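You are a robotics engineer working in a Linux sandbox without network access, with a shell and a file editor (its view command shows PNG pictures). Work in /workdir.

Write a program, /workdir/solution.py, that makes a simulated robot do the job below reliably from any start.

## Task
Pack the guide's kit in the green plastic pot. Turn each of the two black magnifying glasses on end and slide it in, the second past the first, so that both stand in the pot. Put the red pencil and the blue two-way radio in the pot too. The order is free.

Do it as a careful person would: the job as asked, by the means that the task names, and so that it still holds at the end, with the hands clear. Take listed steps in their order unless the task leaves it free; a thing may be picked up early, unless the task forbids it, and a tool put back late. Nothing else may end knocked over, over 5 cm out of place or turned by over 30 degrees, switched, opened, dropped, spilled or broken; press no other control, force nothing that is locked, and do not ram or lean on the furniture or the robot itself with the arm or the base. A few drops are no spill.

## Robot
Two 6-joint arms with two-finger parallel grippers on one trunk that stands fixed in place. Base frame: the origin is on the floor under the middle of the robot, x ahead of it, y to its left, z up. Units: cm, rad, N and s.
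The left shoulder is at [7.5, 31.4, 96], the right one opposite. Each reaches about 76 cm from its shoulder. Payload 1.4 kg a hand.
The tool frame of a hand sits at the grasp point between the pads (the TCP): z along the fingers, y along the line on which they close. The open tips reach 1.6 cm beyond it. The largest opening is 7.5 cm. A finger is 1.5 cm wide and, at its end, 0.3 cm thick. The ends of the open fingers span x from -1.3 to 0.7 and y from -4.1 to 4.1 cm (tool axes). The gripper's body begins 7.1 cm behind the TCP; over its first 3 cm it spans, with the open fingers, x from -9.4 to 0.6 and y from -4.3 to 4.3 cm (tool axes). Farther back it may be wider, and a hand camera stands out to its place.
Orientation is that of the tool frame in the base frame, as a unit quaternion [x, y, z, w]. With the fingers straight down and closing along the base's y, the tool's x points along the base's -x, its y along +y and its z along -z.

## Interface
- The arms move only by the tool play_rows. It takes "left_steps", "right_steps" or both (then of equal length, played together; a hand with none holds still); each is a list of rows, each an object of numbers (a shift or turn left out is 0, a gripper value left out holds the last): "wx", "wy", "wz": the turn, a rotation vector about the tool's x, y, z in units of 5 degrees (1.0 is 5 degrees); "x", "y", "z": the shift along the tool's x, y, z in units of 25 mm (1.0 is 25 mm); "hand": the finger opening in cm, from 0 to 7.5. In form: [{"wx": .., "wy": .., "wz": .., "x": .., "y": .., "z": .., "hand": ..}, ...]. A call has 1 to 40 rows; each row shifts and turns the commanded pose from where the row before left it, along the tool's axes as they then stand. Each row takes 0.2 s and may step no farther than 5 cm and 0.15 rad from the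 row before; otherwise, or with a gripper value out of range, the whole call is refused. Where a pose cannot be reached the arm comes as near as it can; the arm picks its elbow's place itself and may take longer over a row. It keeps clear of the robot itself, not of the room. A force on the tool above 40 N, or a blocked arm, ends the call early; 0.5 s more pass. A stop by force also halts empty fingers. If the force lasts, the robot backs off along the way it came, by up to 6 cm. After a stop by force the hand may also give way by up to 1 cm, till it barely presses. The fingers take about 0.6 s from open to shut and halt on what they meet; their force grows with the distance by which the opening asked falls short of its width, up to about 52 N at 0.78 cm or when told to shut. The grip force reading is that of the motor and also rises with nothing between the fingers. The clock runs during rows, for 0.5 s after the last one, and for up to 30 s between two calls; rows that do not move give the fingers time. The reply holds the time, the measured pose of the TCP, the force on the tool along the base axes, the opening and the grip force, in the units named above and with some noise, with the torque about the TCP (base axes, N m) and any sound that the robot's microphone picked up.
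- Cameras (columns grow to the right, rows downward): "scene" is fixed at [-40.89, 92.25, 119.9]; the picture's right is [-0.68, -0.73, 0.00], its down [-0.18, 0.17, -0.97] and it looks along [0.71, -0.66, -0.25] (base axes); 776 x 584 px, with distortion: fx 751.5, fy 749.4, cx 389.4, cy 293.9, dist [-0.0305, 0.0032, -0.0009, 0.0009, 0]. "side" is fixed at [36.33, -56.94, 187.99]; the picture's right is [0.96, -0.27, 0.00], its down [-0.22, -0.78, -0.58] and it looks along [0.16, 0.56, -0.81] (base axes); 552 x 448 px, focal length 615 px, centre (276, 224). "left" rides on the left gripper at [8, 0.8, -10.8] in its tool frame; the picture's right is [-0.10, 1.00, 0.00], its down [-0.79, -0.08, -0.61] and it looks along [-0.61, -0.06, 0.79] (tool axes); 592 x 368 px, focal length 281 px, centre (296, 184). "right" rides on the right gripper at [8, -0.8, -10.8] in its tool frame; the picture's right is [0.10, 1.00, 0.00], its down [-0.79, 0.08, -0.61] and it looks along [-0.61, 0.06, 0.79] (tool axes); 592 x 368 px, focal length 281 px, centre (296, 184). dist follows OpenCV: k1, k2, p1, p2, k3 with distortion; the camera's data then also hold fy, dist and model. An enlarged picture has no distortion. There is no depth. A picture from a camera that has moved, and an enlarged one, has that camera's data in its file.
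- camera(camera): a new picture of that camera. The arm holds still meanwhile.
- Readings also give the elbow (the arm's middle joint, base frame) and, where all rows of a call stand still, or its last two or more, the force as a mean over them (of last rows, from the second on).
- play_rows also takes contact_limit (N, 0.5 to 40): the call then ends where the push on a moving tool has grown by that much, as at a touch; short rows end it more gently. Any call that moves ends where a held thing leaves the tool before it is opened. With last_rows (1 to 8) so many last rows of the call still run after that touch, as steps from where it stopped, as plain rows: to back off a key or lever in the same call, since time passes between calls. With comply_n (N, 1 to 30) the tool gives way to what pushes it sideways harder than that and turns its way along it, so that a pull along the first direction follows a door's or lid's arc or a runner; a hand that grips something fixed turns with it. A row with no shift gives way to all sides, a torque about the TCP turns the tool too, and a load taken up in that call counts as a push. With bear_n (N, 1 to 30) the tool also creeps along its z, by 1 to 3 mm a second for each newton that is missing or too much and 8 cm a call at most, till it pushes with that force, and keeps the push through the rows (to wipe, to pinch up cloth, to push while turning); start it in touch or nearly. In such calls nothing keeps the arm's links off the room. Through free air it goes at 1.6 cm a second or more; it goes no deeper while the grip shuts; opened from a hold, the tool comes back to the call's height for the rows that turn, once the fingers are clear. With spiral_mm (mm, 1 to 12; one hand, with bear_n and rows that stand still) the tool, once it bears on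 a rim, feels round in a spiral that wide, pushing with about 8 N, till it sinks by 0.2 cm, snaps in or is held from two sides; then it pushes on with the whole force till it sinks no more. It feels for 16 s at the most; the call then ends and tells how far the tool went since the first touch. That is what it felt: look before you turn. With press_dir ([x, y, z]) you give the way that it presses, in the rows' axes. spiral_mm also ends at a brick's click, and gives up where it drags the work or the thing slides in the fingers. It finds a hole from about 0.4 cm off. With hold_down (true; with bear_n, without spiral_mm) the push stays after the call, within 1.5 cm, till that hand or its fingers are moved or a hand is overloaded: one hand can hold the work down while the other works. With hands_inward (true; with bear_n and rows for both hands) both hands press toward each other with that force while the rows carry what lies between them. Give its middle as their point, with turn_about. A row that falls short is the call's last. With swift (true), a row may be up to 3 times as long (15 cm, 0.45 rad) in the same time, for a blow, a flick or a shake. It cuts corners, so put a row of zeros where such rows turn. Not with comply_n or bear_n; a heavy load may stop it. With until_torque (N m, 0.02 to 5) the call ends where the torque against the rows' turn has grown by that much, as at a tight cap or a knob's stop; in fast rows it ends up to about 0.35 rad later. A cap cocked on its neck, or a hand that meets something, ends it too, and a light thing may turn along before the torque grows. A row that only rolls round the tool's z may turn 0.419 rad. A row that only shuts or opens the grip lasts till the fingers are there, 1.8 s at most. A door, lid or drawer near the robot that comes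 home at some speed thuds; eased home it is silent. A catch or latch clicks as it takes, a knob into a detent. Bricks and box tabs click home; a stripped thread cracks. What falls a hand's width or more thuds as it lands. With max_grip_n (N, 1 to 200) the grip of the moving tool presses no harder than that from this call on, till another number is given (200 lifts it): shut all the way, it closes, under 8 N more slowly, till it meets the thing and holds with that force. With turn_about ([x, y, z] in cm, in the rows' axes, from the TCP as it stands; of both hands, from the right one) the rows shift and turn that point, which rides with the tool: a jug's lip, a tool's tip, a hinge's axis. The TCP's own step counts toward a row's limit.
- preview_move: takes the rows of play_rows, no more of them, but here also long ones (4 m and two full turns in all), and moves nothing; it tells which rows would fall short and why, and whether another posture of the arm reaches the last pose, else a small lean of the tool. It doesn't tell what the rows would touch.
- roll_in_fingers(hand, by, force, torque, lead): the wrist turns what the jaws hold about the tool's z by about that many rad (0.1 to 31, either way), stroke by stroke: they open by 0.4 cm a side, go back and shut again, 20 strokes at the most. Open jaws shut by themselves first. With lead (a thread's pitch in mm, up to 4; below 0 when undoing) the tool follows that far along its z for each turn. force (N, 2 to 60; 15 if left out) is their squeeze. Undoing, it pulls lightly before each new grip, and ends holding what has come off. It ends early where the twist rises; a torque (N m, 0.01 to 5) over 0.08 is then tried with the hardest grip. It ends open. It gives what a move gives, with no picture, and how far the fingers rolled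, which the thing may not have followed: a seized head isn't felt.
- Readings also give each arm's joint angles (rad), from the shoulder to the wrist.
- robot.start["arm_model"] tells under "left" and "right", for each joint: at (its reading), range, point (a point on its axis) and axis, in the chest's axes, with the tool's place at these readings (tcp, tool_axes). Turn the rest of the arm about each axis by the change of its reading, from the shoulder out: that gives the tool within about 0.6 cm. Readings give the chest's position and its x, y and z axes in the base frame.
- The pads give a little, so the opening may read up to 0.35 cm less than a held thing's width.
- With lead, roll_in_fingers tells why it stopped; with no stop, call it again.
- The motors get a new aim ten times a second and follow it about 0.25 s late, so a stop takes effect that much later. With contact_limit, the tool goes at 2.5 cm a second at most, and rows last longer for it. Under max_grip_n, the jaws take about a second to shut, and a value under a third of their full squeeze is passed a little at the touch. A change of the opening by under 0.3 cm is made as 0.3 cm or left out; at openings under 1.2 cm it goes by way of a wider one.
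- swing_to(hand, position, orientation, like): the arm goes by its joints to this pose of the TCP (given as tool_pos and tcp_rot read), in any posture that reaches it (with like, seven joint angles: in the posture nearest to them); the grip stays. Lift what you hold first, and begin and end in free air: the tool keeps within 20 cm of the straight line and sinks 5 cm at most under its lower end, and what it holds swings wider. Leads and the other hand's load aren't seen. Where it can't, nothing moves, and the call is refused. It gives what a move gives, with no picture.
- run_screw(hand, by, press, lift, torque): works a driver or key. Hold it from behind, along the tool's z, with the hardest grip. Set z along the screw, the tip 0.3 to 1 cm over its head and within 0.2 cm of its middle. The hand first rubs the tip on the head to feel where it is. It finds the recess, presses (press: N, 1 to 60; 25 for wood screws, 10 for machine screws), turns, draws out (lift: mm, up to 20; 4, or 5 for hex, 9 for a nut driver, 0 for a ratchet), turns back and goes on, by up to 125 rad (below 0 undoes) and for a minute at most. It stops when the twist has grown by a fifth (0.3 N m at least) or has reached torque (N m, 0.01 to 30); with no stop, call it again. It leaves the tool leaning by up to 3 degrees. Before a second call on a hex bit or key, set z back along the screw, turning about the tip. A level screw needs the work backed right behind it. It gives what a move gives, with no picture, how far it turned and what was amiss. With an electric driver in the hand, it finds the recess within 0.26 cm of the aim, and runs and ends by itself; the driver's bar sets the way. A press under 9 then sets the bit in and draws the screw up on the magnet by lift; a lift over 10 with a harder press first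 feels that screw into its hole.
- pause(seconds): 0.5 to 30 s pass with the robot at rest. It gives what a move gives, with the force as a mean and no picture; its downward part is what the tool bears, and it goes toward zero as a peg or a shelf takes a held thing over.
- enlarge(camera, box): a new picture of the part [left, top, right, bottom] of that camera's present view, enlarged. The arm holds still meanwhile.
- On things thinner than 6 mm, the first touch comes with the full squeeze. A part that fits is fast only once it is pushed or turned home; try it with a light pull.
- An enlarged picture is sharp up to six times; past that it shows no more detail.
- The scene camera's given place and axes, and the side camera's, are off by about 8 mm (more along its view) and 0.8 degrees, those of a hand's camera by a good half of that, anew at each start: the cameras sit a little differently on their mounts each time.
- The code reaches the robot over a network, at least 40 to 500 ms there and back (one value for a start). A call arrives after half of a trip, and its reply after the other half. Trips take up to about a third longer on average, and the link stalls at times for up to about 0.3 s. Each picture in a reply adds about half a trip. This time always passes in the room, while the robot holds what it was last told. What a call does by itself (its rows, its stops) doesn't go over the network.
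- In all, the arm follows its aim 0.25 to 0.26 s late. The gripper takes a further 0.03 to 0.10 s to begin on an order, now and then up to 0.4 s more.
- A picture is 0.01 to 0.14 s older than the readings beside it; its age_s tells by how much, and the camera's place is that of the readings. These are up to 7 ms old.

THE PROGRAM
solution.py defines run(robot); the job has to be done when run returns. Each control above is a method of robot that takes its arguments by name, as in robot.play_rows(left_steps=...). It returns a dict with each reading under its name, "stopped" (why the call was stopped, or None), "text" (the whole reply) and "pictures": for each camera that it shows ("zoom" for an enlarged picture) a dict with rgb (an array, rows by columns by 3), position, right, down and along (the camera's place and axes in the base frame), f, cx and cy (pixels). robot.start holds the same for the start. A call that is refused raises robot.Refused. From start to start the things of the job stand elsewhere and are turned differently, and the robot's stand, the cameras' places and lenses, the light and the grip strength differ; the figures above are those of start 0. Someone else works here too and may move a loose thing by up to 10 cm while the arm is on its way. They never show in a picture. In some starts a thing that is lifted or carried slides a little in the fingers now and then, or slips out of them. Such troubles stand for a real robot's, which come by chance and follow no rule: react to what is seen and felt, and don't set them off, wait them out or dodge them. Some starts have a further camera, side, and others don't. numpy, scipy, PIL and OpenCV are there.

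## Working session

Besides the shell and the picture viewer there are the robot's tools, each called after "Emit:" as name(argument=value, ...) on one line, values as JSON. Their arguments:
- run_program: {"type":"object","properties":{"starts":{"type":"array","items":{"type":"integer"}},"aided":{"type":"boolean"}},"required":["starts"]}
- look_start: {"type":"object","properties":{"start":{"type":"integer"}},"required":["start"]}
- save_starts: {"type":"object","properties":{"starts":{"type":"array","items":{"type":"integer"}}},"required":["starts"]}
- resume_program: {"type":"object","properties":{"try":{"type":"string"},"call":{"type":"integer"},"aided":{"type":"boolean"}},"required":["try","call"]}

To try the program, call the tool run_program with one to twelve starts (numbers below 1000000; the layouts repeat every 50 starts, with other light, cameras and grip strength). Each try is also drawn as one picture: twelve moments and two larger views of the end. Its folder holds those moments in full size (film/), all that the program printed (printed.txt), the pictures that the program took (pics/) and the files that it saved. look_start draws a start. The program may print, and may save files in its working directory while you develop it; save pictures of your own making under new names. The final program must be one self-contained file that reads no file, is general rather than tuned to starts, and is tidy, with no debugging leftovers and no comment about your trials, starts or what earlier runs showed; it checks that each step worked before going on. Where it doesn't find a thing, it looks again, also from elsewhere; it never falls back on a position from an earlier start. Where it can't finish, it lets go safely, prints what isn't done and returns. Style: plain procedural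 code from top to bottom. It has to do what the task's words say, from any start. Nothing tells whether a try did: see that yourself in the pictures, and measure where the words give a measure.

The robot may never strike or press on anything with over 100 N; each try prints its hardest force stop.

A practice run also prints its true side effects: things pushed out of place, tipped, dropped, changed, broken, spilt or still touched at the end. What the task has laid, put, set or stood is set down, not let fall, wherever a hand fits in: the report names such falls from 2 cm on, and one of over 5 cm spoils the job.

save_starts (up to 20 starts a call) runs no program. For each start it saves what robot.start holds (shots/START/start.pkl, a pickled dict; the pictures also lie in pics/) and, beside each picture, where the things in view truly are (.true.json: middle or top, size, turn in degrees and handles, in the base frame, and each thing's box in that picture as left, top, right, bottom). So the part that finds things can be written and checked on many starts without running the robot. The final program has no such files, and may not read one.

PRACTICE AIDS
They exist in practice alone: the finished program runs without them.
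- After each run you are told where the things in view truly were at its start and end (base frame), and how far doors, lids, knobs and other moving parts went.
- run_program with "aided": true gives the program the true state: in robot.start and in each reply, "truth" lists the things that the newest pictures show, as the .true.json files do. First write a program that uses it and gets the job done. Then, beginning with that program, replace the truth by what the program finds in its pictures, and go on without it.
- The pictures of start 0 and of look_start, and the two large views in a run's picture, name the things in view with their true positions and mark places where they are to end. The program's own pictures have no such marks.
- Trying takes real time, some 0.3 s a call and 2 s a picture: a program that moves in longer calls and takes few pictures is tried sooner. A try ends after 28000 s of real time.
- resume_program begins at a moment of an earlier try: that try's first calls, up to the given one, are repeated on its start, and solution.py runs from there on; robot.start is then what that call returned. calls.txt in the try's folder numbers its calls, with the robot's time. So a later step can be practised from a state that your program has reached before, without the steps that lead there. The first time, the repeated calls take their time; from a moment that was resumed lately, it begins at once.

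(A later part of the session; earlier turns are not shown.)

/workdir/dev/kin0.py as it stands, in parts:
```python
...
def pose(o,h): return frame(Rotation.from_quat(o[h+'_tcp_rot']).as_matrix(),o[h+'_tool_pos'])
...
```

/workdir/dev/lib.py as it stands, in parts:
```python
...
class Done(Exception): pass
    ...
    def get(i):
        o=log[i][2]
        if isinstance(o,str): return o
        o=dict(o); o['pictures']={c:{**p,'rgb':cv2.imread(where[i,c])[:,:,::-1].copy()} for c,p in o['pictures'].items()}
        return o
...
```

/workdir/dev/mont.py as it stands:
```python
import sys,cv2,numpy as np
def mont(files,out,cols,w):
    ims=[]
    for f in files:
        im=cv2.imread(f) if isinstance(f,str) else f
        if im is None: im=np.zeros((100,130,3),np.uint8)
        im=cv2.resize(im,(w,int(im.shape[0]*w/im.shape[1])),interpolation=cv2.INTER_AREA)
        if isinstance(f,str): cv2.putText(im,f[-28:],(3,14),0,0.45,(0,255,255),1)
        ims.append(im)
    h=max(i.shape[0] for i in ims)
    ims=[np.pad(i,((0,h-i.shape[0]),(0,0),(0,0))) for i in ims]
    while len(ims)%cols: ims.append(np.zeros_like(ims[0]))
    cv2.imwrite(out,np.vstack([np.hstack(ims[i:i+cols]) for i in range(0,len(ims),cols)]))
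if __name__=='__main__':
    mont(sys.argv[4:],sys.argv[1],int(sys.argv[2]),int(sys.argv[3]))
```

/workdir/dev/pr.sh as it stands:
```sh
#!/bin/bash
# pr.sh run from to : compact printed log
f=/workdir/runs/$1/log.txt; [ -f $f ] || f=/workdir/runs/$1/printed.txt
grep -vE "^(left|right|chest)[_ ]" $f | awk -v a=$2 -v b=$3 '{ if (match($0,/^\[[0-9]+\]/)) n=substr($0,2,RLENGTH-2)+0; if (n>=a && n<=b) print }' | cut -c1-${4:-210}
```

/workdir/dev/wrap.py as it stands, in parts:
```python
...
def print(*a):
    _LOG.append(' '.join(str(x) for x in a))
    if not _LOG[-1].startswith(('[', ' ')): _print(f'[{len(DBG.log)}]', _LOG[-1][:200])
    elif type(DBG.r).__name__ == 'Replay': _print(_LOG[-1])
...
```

View /workdir/dev/m1.png

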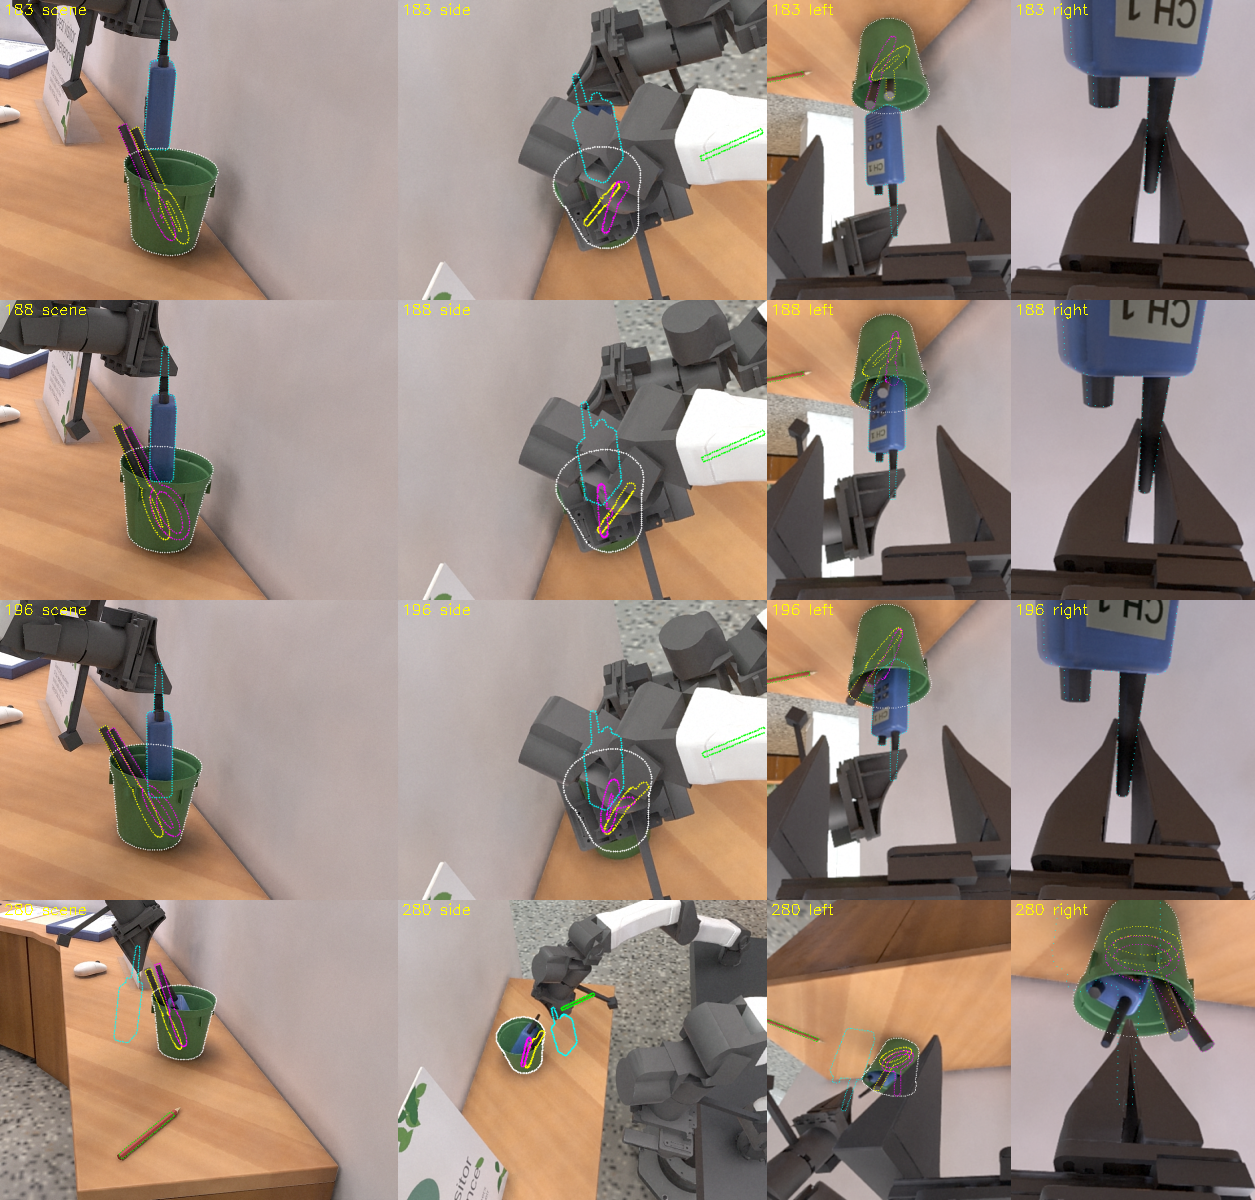

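```bash
cd /workdir && bash dev/pr.sh 013_start17 30 165 190 | grep -vE "step lag|hover|grasp|width" | tail -42; cat > dev/lean.py <<'E'
exec(open('/workdir/dev/lib.py').read())
# per run: pot drift by truth at each stage, and how the glasses lean relative to the lane when the radio's turn comes
for d in sys.argv[1:]:
    log=pickle.load(open(d+'/calls.pkl','rb')); states,room=pickle.load(open(d+'/states.pkl','rb'))
    def pot_at(n):
        for i in range(min(n,len(log)-1),-1,-1):
            o=log[i][2]
            if not isinstance(o,str):
                for t in o.get('truth') or []:
                    if t['name']=='plastic plant pot': return np.array(t['centre'][:2])
    out=d[-7:]; last=None; p0=pot_at(13)
    for n,tag,b in states+[(10**6,('advance','end'),states[-1][2])]:
        if tag[0]!='advance' or tag[1]==last: continue
        last=tag[1]; w=pickle.loads(b)
        if w.lane is None: continue
        out+=' | %.1f'%np.linalg.norm(pot_at(n-1)-p0)
        if last!='end':
            for t in w.things[1:3]:
                if t.state=='packed': out+=' %+4.0f/%2.0f'%((np.degrees(np.arctan2(t.pose[1,2],t.pose[0,2])-w.lane)+180)%360-180,np.degrees(np.arccos(t.pose[2,2])))
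    print(out)
E
python3 dev/lean.py runs/013_*
```

```text
[31] look pot/c:sc8si9le9ri9([66.8,1.5],3.0) gla/c:sc9si9le9ri9 gla/c:sc9si9le9ri9 pen/c:sc9ri9 rad/c:sc7si9ri7 err [ 1  5 -1] [ 0 -1  1]
[37] look pot/c:sc8si9le9ri9([66.8,1.5],3.0) gla/c:sc9si9le9ri9 gla/c:sc9si9le9ri9 pen/c:sc9ri9 rad/c:sc8ri7 err [ 1  5 -1] [ 0 -1  1]
[44] PLAN first glass held left insert lane -25 cost 0.6 dip -6 s 14.9
[50] look pot/c:sc8si8ri7([66.8,1.5],3.0) gla/h:sc9si8ri8(0.2 0.1 0.1) gla/c:sc9si9ri9 rad/c:sc8ri8 err [ 4  1 -1] [ 0 -2  1]
  line up [-3.8 -1.8 -7.3] [-0.6 -1.7  2.5]
[57] look pot/c:sc8si8ri7([66.8,1.5],3.0) gla/h:sc9si8ri9(0.1 0.0 0.1) gla/c:sc9si9ri9 rad/c:sc9ri8 err [ 3  1 -1] [ 0 -2  1]
  line up [ 1.1 -0.3 -1. ] [0.1 0.1 0.3]
[62] look pot/c:sc8si8ri7([66.8,1.5],3.0) gla/h:sc9si9ri8(0.1 0.1 0.1) gla/c:sc9si9ri9 rad/c:sc8ri8 err [ 3  1 -1] [ 0 -2  0]
  line up [0.9 0.2 0.1] [ 0.   0.  -1.6]
[68] look pot/c:sc8si9le8ri7([66.8,1.5],3.0) gla/h:sc8si9ri7(0.1 0.0 -0.1) gla/c:sc9si9ri9 pen/c:si9 rad/c:sc8ri8 err [ 5  3 -2] [ 0 -2  1]
  seen off [1.3 1.9 1. ] [-0.5  0.  -0.6]
[74] look pot/c:sc8si7le8ri7([66.8,1.5],3.0) gla/p:sc9si8ri8(0.0 0.0 0.0) gla/c:sc9si9ri9 pen/c:si9 rad/c:sc9le7ri8 err [4 5 2] [ 0 -2  0]
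[74] PLAN second glass counter left insert lane -25 cost 1.6 dip -0 s 15.0
[81] look pot/c:sc6si9ri9([66.8,1.5],3.0) gla/p:sc8si8(0.1 0.0 -0.0) gla/c:sc9si9le9ri9 pen/c:sc9si9ri9 rad/c:sc8si6le8ri7 err [ 3  4 -1] [ 0 -1  1]
[87] look pot/c:sc7si9ri9([66.8,1.5],3.0) gla/p:sc8si7(0.1 0.0 -0.0) gla/c:sc9si9le9ri9 pen/c:sc9si9ri9 rad/c:sc8si7le7ri7 err [ 3  4 -1] [ 1 -2  2]
[100] PLAN second glass held left insert lane -25 cost 1.0 dip -0 s 15.0
[106] look pot/c:sc7si7ri7([66.8,1.5],3.0) gla/p:sc9si8ri8(0.1 0.1 0.0) gla/h:sc9si6ri9le9(0.1 0.0 0.1) rad/c:sc8si9ri8 err [ 5  5 -1] [ 1 -2  1]
  line up [-4.5 -4.1 -5.4] [ 0.5 -2.   1.7]
[114] look pot/c:sc8si8ri7([66.8,1.5],3.0) gla/p:sc8si7ri8(0.0 -0.0 0.1) gla/h:sc9si6ri7le9(0.0 -0.1 0.1) rad/c:sc8si9ri8 err [ 6  6 -1] [ 1 -2  1]
  line up [ 0.2 -1.1 -1.4] [ 0.3 -0.   0.3]
[119] look pot/c:sc7si7ri7([66.8,1.5],3.0) gla/p:sc8si6ri9(0.1 0.2 -0.0) gla/h:sc9si8ri8le9(0.1 -0.0 0.1) rad/c:sc7ri8 err [ 5  6 -1] [ 0 -2  1]
  line up [1.6 1.5 0.1] [-0.5  0.1 -1.9]
[127] look pot/c:sc7si7ri7([66.8,1.5],3.0) gla/p:sc8si7ri7(0.1 0.0 0.0) gla/h:sc9si7ri9le9(0.0 0.0 0.0) rad/c:sc7ri8 err [ 5  6 -1] [ 0 -2  0]
  line up [-0.  -0.1 -0.2] [ 0.  -0.2  0.1]
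[134] look pot/c:sc8si7le8ri7([66.8,1.5],3.0) gla/p:sc8si9ri7(0.0 -0.1 0.0) gla/h:sc8si5ri5(0.1 0.0 0.4) pen/c:si9 rad/c:sc8ri8 err [ 5  6 -2] [ 0 -1  0]
  seen off [-5.6  4.5  0.8] [-0.7 -1.1 -1.4]
[139] look pot/c:sc7si7le8ri6([66.8,1.5],3.0) gla/p:sc9ri5(0.1 0.2 0.3) gla/h:sc6ri4(1.2 0.8 3.2) pen/c:si9 rad/c:sc8ri8 err [ 1  0 -7] [ 0 -1  0]
  seen off [-15.4   7.8   0.8] [-3.8 -2.6 -3.7]
[144] look pot/c:sc7si9le8ri5([67.3,1.3],3.0) gla/p:sc6ri6(0.0 -0.0 0.1) gla/h:ri5(0.5 0.5 1.8) pen/c:si9 rad/c:sc8si9ri7 err [ 0 -2 -2] [ 0 -1  1]
  seen off [-7.1  7.3 -1.6] [-2.7 -1.2 -2. ]
[151] look pot/c:sc7si9ri6([68.0,1.0],4.0) gla/p:si4ri5(-0.2 -0.2 0.7) gla/p:(4.2 -3.4 3.1) pen/c:si9 rad/c:sc7si9le5ri8 err [2 1 1] [ 1 -2  1]
[155] look pot/c:sc7si9le5ri6([68.0,1.0],4.0) gla/p:sc5ri4(-0.1 -0.1 0.3) gla/p:sc7(0.1 -2.7 -0.3) pen/c:sc9si9 rad/c:sc7si9le6ri8 err [ 3  3 -1] [ 1 -2  1]
[155] PLAN radio counter right insert lane -25 cost 2.2 dip 10 s 15.2
[163] look pot/c:sc6si9le8([68.0,1.0],3.0) gla/p:sc8si5(-0.1 0.1 0.1) gla/p:si4(-0.1 0.4 0.3) pen/c:sc9si9le9 rad/c:sc7si6le7ri9 err [-4  4 -2] [-1 -2 -2]
_start0 | 0.0   +5/31 | 0.2   +6/25   +7/27 | 0.3  +16/23  +39/23 | 0.1
_start1 | 0.0  -11/33 | 0.1  -41/27   +4/40 | 0.1  -45/27  +37/24 | 0.1
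start12 | 0.0   -4/27 | 0.3   +0/28   -7/28 | 0.3   -4/16  +32/20 | 0.2
start15 | 0.0   -6/28 | 0.3   +3/28  -12/30 | 0.2  +19/17  -47/24 | 0.2
start16 | 0.0   -1/28 | 0.5   -0/27  +11/31 | 0.9  -30/13  +10/19 | 0.9
start17 | 0.0   +3/11 | 1.3 +143/38 -111/36 | 5.7 -179/24 +138/36 | 7.2
start25 | 0.0   -5/31 | 0.2   -9/27  +27/33 | 0.2  +44/23  -13/16 | 2.6
start27 | 0.0   -7/13 | 0.0   -2/13   -5/16 | 0.0   -4/13   -0/14 | 0.0
start30 | 0.1   -2/14 | 0.1   -6/30   -3/30 | 0.1  -13/16  -18/19 | 2.0
start39 | 0.0   +2/10 | 0.1   +2/ 9   -9/10 | 0.1   +5/ 9  -23/10 | 0.6
start44 | 0.0   -7/10 | 2.3   +1/10  +72/21 | 2.2  +65/18  -10/ 9 | 2.2
start47 | 0.0  +24/27 | 0.0  +38/24  +11/24 | 0.1  +37/19  +40/26 | 0.7
```

```bash
cd /workdir && f(){ bash dev/pr.sh $1 $2 $3 175 | grep -vE "hover|grasp|width" | sed -E 's/ (pen|rad|gla)\/c:[a-z0-9]*(\([^)]*\))?//g'; echo; }; f 013_start25 215 345; f 013_start30 345 400
```

```text
[217] look pot/c:sc8si8le9([58.8,3.1],52.0) gla/p:si6(0.1 0.2 0.3) gla/p:si7le5(0.2 -0.3 0.1) pen/h:sc9si9le9ri9(-0.0 0.4 1.2) rad/p:sc7si9le8ri8(0.0 -0.1 0.6) err [ 1 -1 -1] 
  line up [ 1.5  1.4 -0.3] [-0.2  0.1 -3. ]
[224] look pot/c:sc8si8le8ri6([58.8,3.1],52.0) gla/p:sc8si6(-0.0 0.4 0.1) gla/p:si8le7(0.1 -0.4 -0.0) pen/h:sc8si9le9ri9(0.1 0.2 4.1) rad/p:sc6si8le8ri8(0.1 0.0 0.6) err [ 2 -
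  line up [-2.4 -0.2  5. ] [-0.2  0.1 -3. ]
[230] look pot/c:sc8si8le9ri6([58.8,3.1],52.0) gla/p:sc5si6le5(0.2 0.0 0.5) gla/p:si8le7(0.1 -0.1 0.2) pen/h:sc9si6ri9(-0.1 0.5 6.9) rad/p:sc5si8le9ri9(0.0 0.0 0.6) err [ 2 -1
  line up [-0.3  0.4  1.3] [ 0.1 -0.3 -3. ]
[238] look pot/c:sc9si8le9ri9([58.8,3.1],52.0) gla/p:sc6si5le5ri8(0.2 -0.1 0.1) gla/p:si9le6(0.0 -0.1 0.1) pen/h:si5(0.1 0.2 9.6) rad/p:si9le9(0.2 -0.4 0.3) err [ 2 -1  1] [-1
  line up [ 0.6 -1.5 -2.9] [-0.3  0.2 -3. ]
  step lag [-2.5 -2.8 -6.2]
Setback: something is in the way of the right hand
[249] look pot/c:sc8si8le8ri9([57.4,1.6],46.0)(1.0 1.6 -0.1) gla/p:sc6si6(-0.2 -2.5 0.5) gla/p:si6(0.3 -0.6 0.1) pen/h:sc5le9ri9(0.6 1.0 6.7) rad/p:sc6si8le8ri8(0.0 -0.4 0.3) 
[249] PLAN pencil held right transfer [ 52. -19.] cost 4.9 dip 0 s 5.2
[254] look pot/c:sc9si8le8ri9([57.2,1.0],46.0)(0.6 1.7 -0.0) gla/p:sc5si7le5(-0.2 -2.4 0.3) gla/p:si9le4(0.1 -0.1 0.1) pen/h:sc9ri9(-2.1 3.5 -0.1) rad/p:si6le7ri5(-0.0 0.1 0.4
  step lag [-0.3 -0.2 -0.9]
[267] look pot/c:sc9si8le8ri9([57.2,1.0],46.0)(0.2 0.9 0.0) gla/p:sc5si7le5(0.1 0.0 0.1) gla/p:si9le5(-0.0 -0.1 0.2) rad/p:si7le8(0.2 -0.3 0.4) err [2 0 0] 
[267] PLAN pencil counter right insert lane -27 cost 1.7 dip 12 s 11.8
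[272] look pot/c:sc8si9le8ri9([57.2,1.0],46.0) gla/p:sc6si7le4(0.2 0.0 0.0) gla/p:si9le5(-0.0 0.0 0.3) rad/p:sc6si7le9(-0.0 -0.1 0.6) err [ 2  1 -1] [1 1 3]
  step lag [-0.2 -0.4 -0.4]
[281] PLAN pencil held right insert lane -27 cost 1.2 dip 12 s 11.8
Setback: stopped in row 11 (right hand): the held thing left the tool; the commanded pose is now the measured one
[291] look pot/c:sc8si8le8ri7([57.2,1.0],46.0) gla/p:sc6si6le5ri6(0.1 0.1 0.1) gla/p:si9le5ri7(-0.1 0.0 0.0) rad/p:sc6si7le8ri5(0.1 -0.5 0.3) err [2 0 0] [ 
[291] PLAN pencil counter right insert lane -27 cost 1.8 dip 24 s 12.0
[297] look pot/c:si8le8([57.2,1.0],46.0) gla/p:si7le5(0.1 0.1 0.0) gla/p:si9le4(0.1 -0.0 0.3) rad/p:si8le8(0.3 -0.5 0.2) err [2 0 0] [ 0 -2  2]
  step lag [-0.3  0.  -0.3]
[306] PLAN pencil held right insert lane -27 cost 1.2 dip 24 s 12.0
[312] look pot/c:sc8si8le8([57.2,1.0],46.0) gla/p:sc6si7le4(0.1 0.0 0.0) gla/p:si9le7(0.1 -0.1 0.1) pen/h:sc9le9ri9(0.1 0.1 -0.5) rad/p:sc6si9le8(0.0 -0.5 0.2) err [ 1 -1  0] 
  line up [ 0.5  0.7 -0.2] [ 0.  -0.5  1.7]
[318] look pot/c:sc8si8le8([57.2,1.0],46.0) gla/p:sc6si5(-0.0 0.3 0.2) gla/p:si9le4(-0.1 0.0 0.1) pen/h:sc9le9ri9(-0.1 0.3 -0.6) rad/p:sc6si9le8(0.0 -0.4 0.3) err [ 2 -1  1] [
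  line up [-0.5  0.1 -1.5] [ 0.1 -0.4  0.2]
  step lag [-0.2 -0.1 -1.9]
[323] look pot/c:sc8si8le8([57.2,1.0],46.0) gla/p:sc5si6le5(-0.1 0.4 -0.2) gla/p:si8le4(-0.0 0.1 0.2) pen/h:sc9si8le9ri9(-0.1 0.2 0.4) rad/p:sc5si9le8(0.0 -0.4 0.2) err [ 2 -1
  line up [-1.6  1.1  0.8] [-0.5 -0.3 -3. ]
[330] look pot/c:sc8si8le8ri7([57.2,1.0],46.0) gla/p:sc5si6(-0.0 0.2 0.1) gla/p:si8(-0.0 -0.3 -0.2) pen/h:sc9si6le9ri9(0.1 0.1 0.4) rad/p:sc7si9le6ri6(-0.1 0.1 0.5) err [ 2 -1
  line up [ 0.1  0.8 -3.2] [-0.3  0.5 -0.1]
[338] look pot/c:sc8si8le8ri7([57.2,1.0],46.0) gla/p:sc6si6(0.0 0.0 -0.0) gla/p:si9ri9(-0.1 0.1 0.1) pen/h:sc9si5le9ri9(0.0 -0.0 0.3) rad/p:sc7si8le7ri6(-0.0 0.0 0.5) err [ 2 
  line up [ 0.3 -0.4  0.3] [0.2 0.2 0.5]
  step lag [-0.  -0.1 -0.9]
  step lag [-0.1 -0.1 -0.2]

[348] PLAN pencil held right insert lane -12 cost 1.1 dip 24 s 12.0
[354] look pot/c:sc8si9le8([59.4,8.1],67.0) gla/p:sc5(-0.6 0.8 0.0) gla/p:sc9(-0.2 -0.3 0.1) pen/h:sc9le9ri9(0.1 0.1 -0.7) rad/p:sc8(0.1 0.1 0.2) err [3 3 2] [-1 -2  0]
  line up [-3.   4.8 -0.8] [ 0.2 -0.3 -1. ]
[361] look pot/c:sc8si9le8([59.4,8.1],67.0) gla/p:sc5(-0.6 0.5 0.1) gla/p:sc9(0.1 -0.0 0.0) pen/h:sc9le9ri9(0.0 0.0 -0.6) rad/p:sc8(0.3 0.5 0.1) err [3 4 1] [-1 -2  0]
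  line up [ 0.1 -0.  -0.7] [-0.  -0.   0.1]
  step lag [-0.4 -0.2 -0.5]
[366] look pot/c:sc8si9le8([59.4,8.1],67.0) gla/p:(-0.6 0.4 0.1) gla/p:(0.1 -0.2 0.0) pen/h:sc9le9ri9(-0.0 0.1 1.6) rad/p:le5ri7(0.1 -0.1 0.1) err [4 4 2] [ 0 -3  0]
  line up [-0.2  0.1  0.6] [-0.4 -0.1 -2.9]
[373] look pot/c:sc8si9le8ri5([59.4,8.1],67.0) gla/p:sc5ri5(-0.6 0.6 0.0) gla/p:sc9(-0.1 -0.0 0.0) pen/h:sc9le6ri9(-0.0 0.1 1.8) rad/p:ri9(0.6 0.8 0.0) err [3 4 3] [ 2 -4 -3]
  line up [-0.3 -0.4  2.2] [ 0.  -0.1 -0.3]
  step lag [-0.  -0.4  0.1]
  step lag [-0.2 -0.1 -0.9]
[383] look pot/c:sc8si9le8ri5([59.4,8.1],67.0) gla/p:sc4(0.0 0.3 -0.4) gla/p:(-0.3 0.1 -0.0) pen/h:(-0.5 -0.7 1.9) rad/p:ri6(1.2 1.2 0.2) err [3 4 4] [ 0 -2 -3]
  seen off [ 1.6 -0.6  0.7] [ 0.2  0.6 -1.4]
  step lag [-0.4 -0.4 -1. ]
[388] look pot/c:sc8si9le8ri5([59.4,8.1],67.0) gla/p:sc5si4(0.0 0.4 -0.5) gla/p:si4(-0.5 0.8 0.4) pen/h:(-0.8 -1.0 1.7) rad/p:ri6(0.3 0.0 0.1) err [4 4 2] [ 1 -2 -6]
  seen off [-0.2  0.4  2.8] [-0.1  0.5 -1.2]
[394] look pot/c:sc8si9le8ri6([58.1,6.7],66.0)(1.0 0.6 -0.0) gla/p:si6(-0.1 1.5 -0.1) gla/p:sc8(-0.7 -0.8 -0.2) pen/p:ri9(0.7 -0.2 0.8) rad/p:le4ri8(-0.0 -0.1 0.5) err [4 4 1]
```

```bash
cd /workdir && wc -l src/*.py && cat src/a_base.py
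```

```text
  215 src/a_base.py
  299 src/b_vision.py
  354 src/c_world.py
  123 src/d_plan.py
  177 src/d_plan2.py
  106 src/e_move.py
  332 src/f_act.py
 1606 total
"""Pack two magnifying glasses, a two-way radio and a pencil into the green pot.

Lengths are in cm and angles in rad. A pose is a 4 x 4 matrix in the base frame. A thing's own frame has its origin at
the end that goes down into the pot, z along the thing, x across its broad side and y through its thin side.
"""
from contextlib import suppress
from types import SimpleNamespace

import cv2
import numpy as np
from scipy.linalg import block_diag
from scipy.ndimage import map_coordinates
from scipy.spatial import cKDTree
from scipy.spatial.transform import Rotation

HANDS = ('left', 'right')
DEG = np.pi / 180
X, Y, Z = np.eye(3)
COUNTER_Z, COUNTER_DEPTH = 70.0, 35.0
POT_HEIGHT, POT_RADIUS, POT_FLOOR = 12.0, 6.5, 0.35

UPPER_ARM, FOREARM, WRIST_LINK, SHOULDER_OUT, ELBOW_OFFSET = 26.4, 25.23, 7.4, 2.0, 0.24
WRIST_IN_TOOL = np.array([-4.27, 0.0, -16.65])
FINGER_CUTS = [(1.55, -0.4, 0.0, 0.18), (0.5, -1.14, 0.0, 0.37), (-0.8, -2.3, 0.05, 0.57), (-2.2, -3.57, 0.1, 1.07),
               (-3.6, -5.3, 0.2, 1.68), (-4.9, -7.5, 0.25, 2.25), (-6.2, -9.4, 0.25, 2.45)]
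JOINT_LOW = np.array([-1.9, -1.5, 0.0, -1.536, -1.536, -2.06])
JOINT_HIGH = np.array([1.9, 2.06, 3.05, 1.536, 1.536, 2.06])


# ---------------------------------------------------------------- geometry

def unit(v):
    return v / np.maximum(np.linalg.norm(v, axis=-1, keepdims=True), 1e-9)


def frame(rotation, position):
    rotation, position = np.asarray(rotation, float), np.asarray(position, float)
    pose = np.zeros(np.broadcast_shapes(rotation.shape[:-2], position.shape[:-1]) + (4, 4))
    pose[..., :3, :3], pose[..., :3, 3], pose[..., 3, 3] = rotation, position, 1
    return pose


def shift(offset):
    return frame(np.eye(3), offset)


def spin(vector):
    vector = np.asarray(vector, float)
    rotation = Rotation.from_rotvec(vector.reshape(-1, 3)).as_matrix()
    return frame(rotation.reshape(vector.shape[:-1] + (3, 3)), np.zeros(3))


def turn(axis, angle):
    return spin(np.asarray(angle, float)[..., None] * axis)


def inverse(pose):
    back = np.swapaxes(pose[..., :3, :3], -1, -2)
    return frame(back, -(back @ pose[..., :3, 3:])[..., 0])


def place(pose, points):
    return points @ np.swapaxes(pose[..., :3, :3], -1, -2) + pose[..., None, :3, 3]


def difference(pose, other):
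    """The turn and the shift, along the base axes, that take other to pose."""
    return np.r_[Rotation.from_matrix(pose[:3, :3] @ other[:3, :3].T).as_rotvec(), pose[:3, 3] - other[:3, 3]]


def nudge(pose, change):
    return frame(spin(change[..., :3])[..., :3, :3] @ pose[..., :3, :3], pose[..., :3, 3] + change[..., 3:])


def combinations(*values):
    return [grid.ravel() for grid in np.meshgrid(*values, indexing='ij')]


def disc(radius, z, x=0.0, corners=12):
    angle = np.linspace(0, 2 * np.pi, corners, endpoint=False)
    return np.c_[x + radius * np.cos(angle), radius * np.sin(angle), np.full(corners, z)]


def lathe(profile, x=0.0, corners=12):
    return np.vstack([disc(radius, z, x, corners) for radius, z in profile])


def box(xs, ys, zs):
    return np.column_stack(combinations(xs, ys, zs))


def beads(start, end, radius, count):
    """A row of balls, each as x, y, z and radius."""
    return np.c_[np.linspace(start, end, count), np.full(count, radius)]


# ---------------------------------------------------------------- the things

def glass_shape():
    """Convex parts for the outline, inner points for the search, and balls for the clearance."""
    section = disc(0.5, 0, x=3.77, corners=8)
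    stations = shift([0, 0, 4.3]) @ turn(Y, np.arange(21) * np.pi / 10)
    hoops = place(stations, section)
    parts = [('black', np.vstack(hoops[i:i + 2])) for i in range(20)]
    parts.append(('black', lathe([(0.63, 8.5), (0.63, 18.25)])))
    balls = np.vstack([np.c_[hoops[:20].mean(1), np.full(20, 0.55)], beads(9.2 * Z, 17.8 * Z, 0.62, 11)])
    return SimpleNamespace(parts=parts, inner=[('black', balls[:, :3])], balls=balls, hub=4.3 * Z,
                           anchors=np.array([[0, 0, 15.0], [0, 0, 0.5]]), rests=[lying(0.58)])


def pencil_shape():
    """The painted part alone; room is left for the point at either end."""
    return SimpleNamespace(parts=[('red', lathe([(0.44, 0), (0.44, 12.55)]))],
                           inner=[('red', np.linspace(0.2 * Z, 12.35 * Z, 16))],
                           balls=beads(-1.0 * Z, 13.55 * Z, 0.45, 19), hub=6.3 * Z,
                           anchors=np.array([[0, 0, 3.0], [0, 0, 9.5]]), rests=[lying(0.4)])


def radio_shape():
    corner = lathe([(0.6 * np.cos(a), 0.6 * np.sin(a)) for a in np.linspace(-np.pi / 2, np.pi / 2, 5)], corners=8)
    body = (box([-2.25, 2.25], [-1.03, 1.03], [0.6, 10.7])[:, None] + corner).reshape(-1, 3)
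    parts = [('blue', body), ('black', lathe([(0.68, 11.3), (0.38, 18.45)], x=1.5)),
             ('black', lathe([(0.63, 11.3), (0.63, 12.7)], x=-1.5))]
    inner = [('blue', box([-2.4, 2.4], [-1.2, 1.2], [0.5, 3.8, 7.3, 10.7])),
             ('black', np.linspace([1.5, 0, 12.5], [1.5, 0, 18], 6))]
    block = box([-2, -0.7, 0.7, 2], [-0.8, 0.8], np.linspace(0.9, 10.4, 8))
    balls = np.vstack([np.c_[block, np.full(len(block), 0.9)], beads([1.5, 0, 12], [1.5, 0, 18], 0.55, 8),
                       [[-1.5, 0, 12, 0.7]]])
    rests = [np.eye(4), lying(1.65), lying(1.65) @ turn(Z, np.pi), lying(2.85) @ turn(Z, np.pi / 2),
             lying(2.85) @ turn(Z, -np.pi / 2)]
    return SimpleNamespace(parts=parts, inner=inner, balls=balls, hub=5.6 * Z,
                           anchors=np.array([[0, 0, 2.0], [0, 0, 6.0]]), rests=rests)


def pot_shape():
    parts = [('green', lathe([(4.45, 0), (4.68, 0.3), (6.0, 10.5)], corners=36)),
             ('green', lathe([(6.25, 10.45), (6.48, 11.85), (6.42, 12)], corners=36))]
    wall = lathe([(4.5 + 0.135 * z, z) for z in np.arange(0.5, 12, 1.1)], corners=36)
    return SimpleNamespace(parts=parts, inner=[('green', lathe([(4.3, 0.5), (5.1, 6), (6, 11.5)]))],
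                           balls=np.c_[wall, np.full(len(wall), 0.45)], anchors=np.array([[0, 0, 3.0], [0, 0, 8.0]]),
                           hub=6 * Z, rests=[np.eye(4)])


def upright(rest):
    return rest[2, 2] > 0.7


def lying(height):
    """A thing on its broad side, its own z along the base's x."""
    return frame(np.array([Y, Z, X]).T, height * Z)


SHAPES = {'pot': pot_shape(), 'glass': glass_shape(), 'radio': radio_shape(), 'pencil': pencil_shape()}


# ---------------------------------------------------------------- the arms

def joints_for(shoulder, tool):
    """The elbow-up joint angles for tool poses. The first is the arm's bearing and the fifth is zero when straight."""
    wrist = place(tool, WRIST_IN_TOOL[None])[..., 0, :] - shoulder
    bearing = np.arctan2(wrist[..., 1], wrist[..., 0])
    out = np.stack([np.cos(bearing), np.sin(bearing), 0 * bearing], -1)
    fingers, side = tool[..., :3, 2], tool[..., :3, 0]
    yaw = np.arcsin(np.clip((fingers * np.cross(Z, out)).sum(-1), -1, 1))
    dip = (np.arctan2((fingers * out).sum(-1), fingers[..., 2]) + 1) % (2 * np.pi) - 1
    reach = (wrist * out).sum(-1) - WRIST_LINK * np.sin(dip) - SHOULDER_OUT
    rise = wrist[..., 2] - WRIST_LINK * np.cos(dip)
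    stretch = (reach ** 2 + rise ** 2 - UPPER_ARM ** 2 - FOREARM ** 2) / (2 * UPPER_ARM * FOREARM)
    bend = np.arccos(np.clip(stretch, -1, 0.955))
    lift = np.arctan2(reach, rise) - np.arctan2(FOREARM * np.sin(bend), UPPER_ARM + FOREARM * np.cos(bend))
    hinge = np.cos(dip)[..., None] * out - np.sin(dip)[..., None] * Z
    roll = np.arctan2((np.cross(hinge, side) * fingers).sum(-1), (hinge * side).sum(-1))
    return np.stack([bearing, lift, bend + ELBOW_OFFSET, dip - lift - bend - ELBOW_OFFSET, yaw, roll], -1)


def link_frames(shoulder, joints):
    """The frames of the upper arm, the forearm, the wrist link and the tool; each link runs along its z."""
    bearing, lift, elbow, pitch, yaw, roll = np.moveaxis(joints, -1, 0)
    upper = shift(shoulder) @ turn(Z, bearing) @ shift(SHOULDER_OUT * X) @ turn(Y, lift)
    fore = upper @ shift(UPPER_ARM * Z) @ turn(Y, elbow - ELBOW_OFFSET)
    link = fore @ shift(FOREARM * Z) @ turn(Y, pitch + ELBOW_OFFSET)
    tool = link @ shift(WRIST_LINK * Z) @ turn(X, -yaw) @ turn(Z, roll) @ shift(-WRIST_IN_TOOL)
    return upper, fore, link, tool


def within_reach(shoulder, tools):
    """The nearest poses that keep off the joints' ends."""
    return link_frames(shoulder, np.clip(joints_for(shoulder, tools), JOINT_LOW + 0.02, JOINT_HIGH - 0.02))[3]


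def joint_room(joints):
    """The least angle left to a joint's end; each cm that the arm is short of full stretch counts as 0.08."""
    unstretched = (UPPER_ARM + FOREARM) * (1 - np.cos((joints[..., 2] - ELBOW_OFFSET) / 2))
    return np.minimum(np.minimum(joints - JOINT_LOW, JOINT_HIGH - joints).min(-1), 0.08 * unstretched)


def finger_parts(opening):
    """The two fingers as convex slices in the tool frame, from the tips back."""
    cuts = [box([0.7, back], opening / 2 + np.array([inner, outer]), [z]) for z, back, inner, outer in FINGER_CUTS]
    return [np.vstack(cuts[i:i + 2]) * [1, side, 1] for i in range(len(cuts) - 1) for side in (-1, 1)]


def hand_parts(opening):
    rail = box([0.7, -8.6], [-4.4, 4.4], [-5.6, -8.9])
    motor = lathe([(3.0, -8.9), (3.0, -20)], x=-4.27)
    stalk = box([-2, 8], [-1.2, 1.2], [-11.4, -12.8])
    camera = box([7.2, 10.4], [-2.2, 2.2], [-10.4, -13.8])
    return finger_parts(opening) + [rail, motor, stalk, camera]


def link_parts():
    """Convex parts of the upper arm, the forearm and the wrist link in their frames."""
    return ([lathe([(4.5, -4), (4.5, 30)])], [lathe([(4.6, -4), (3.4, 28)], x=-0.5)],
            [lathe([(3.6, -3), (3.6, 5)]), box([-9, 0], [-3.1, 3.1], [4.2, 10.6])])
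```

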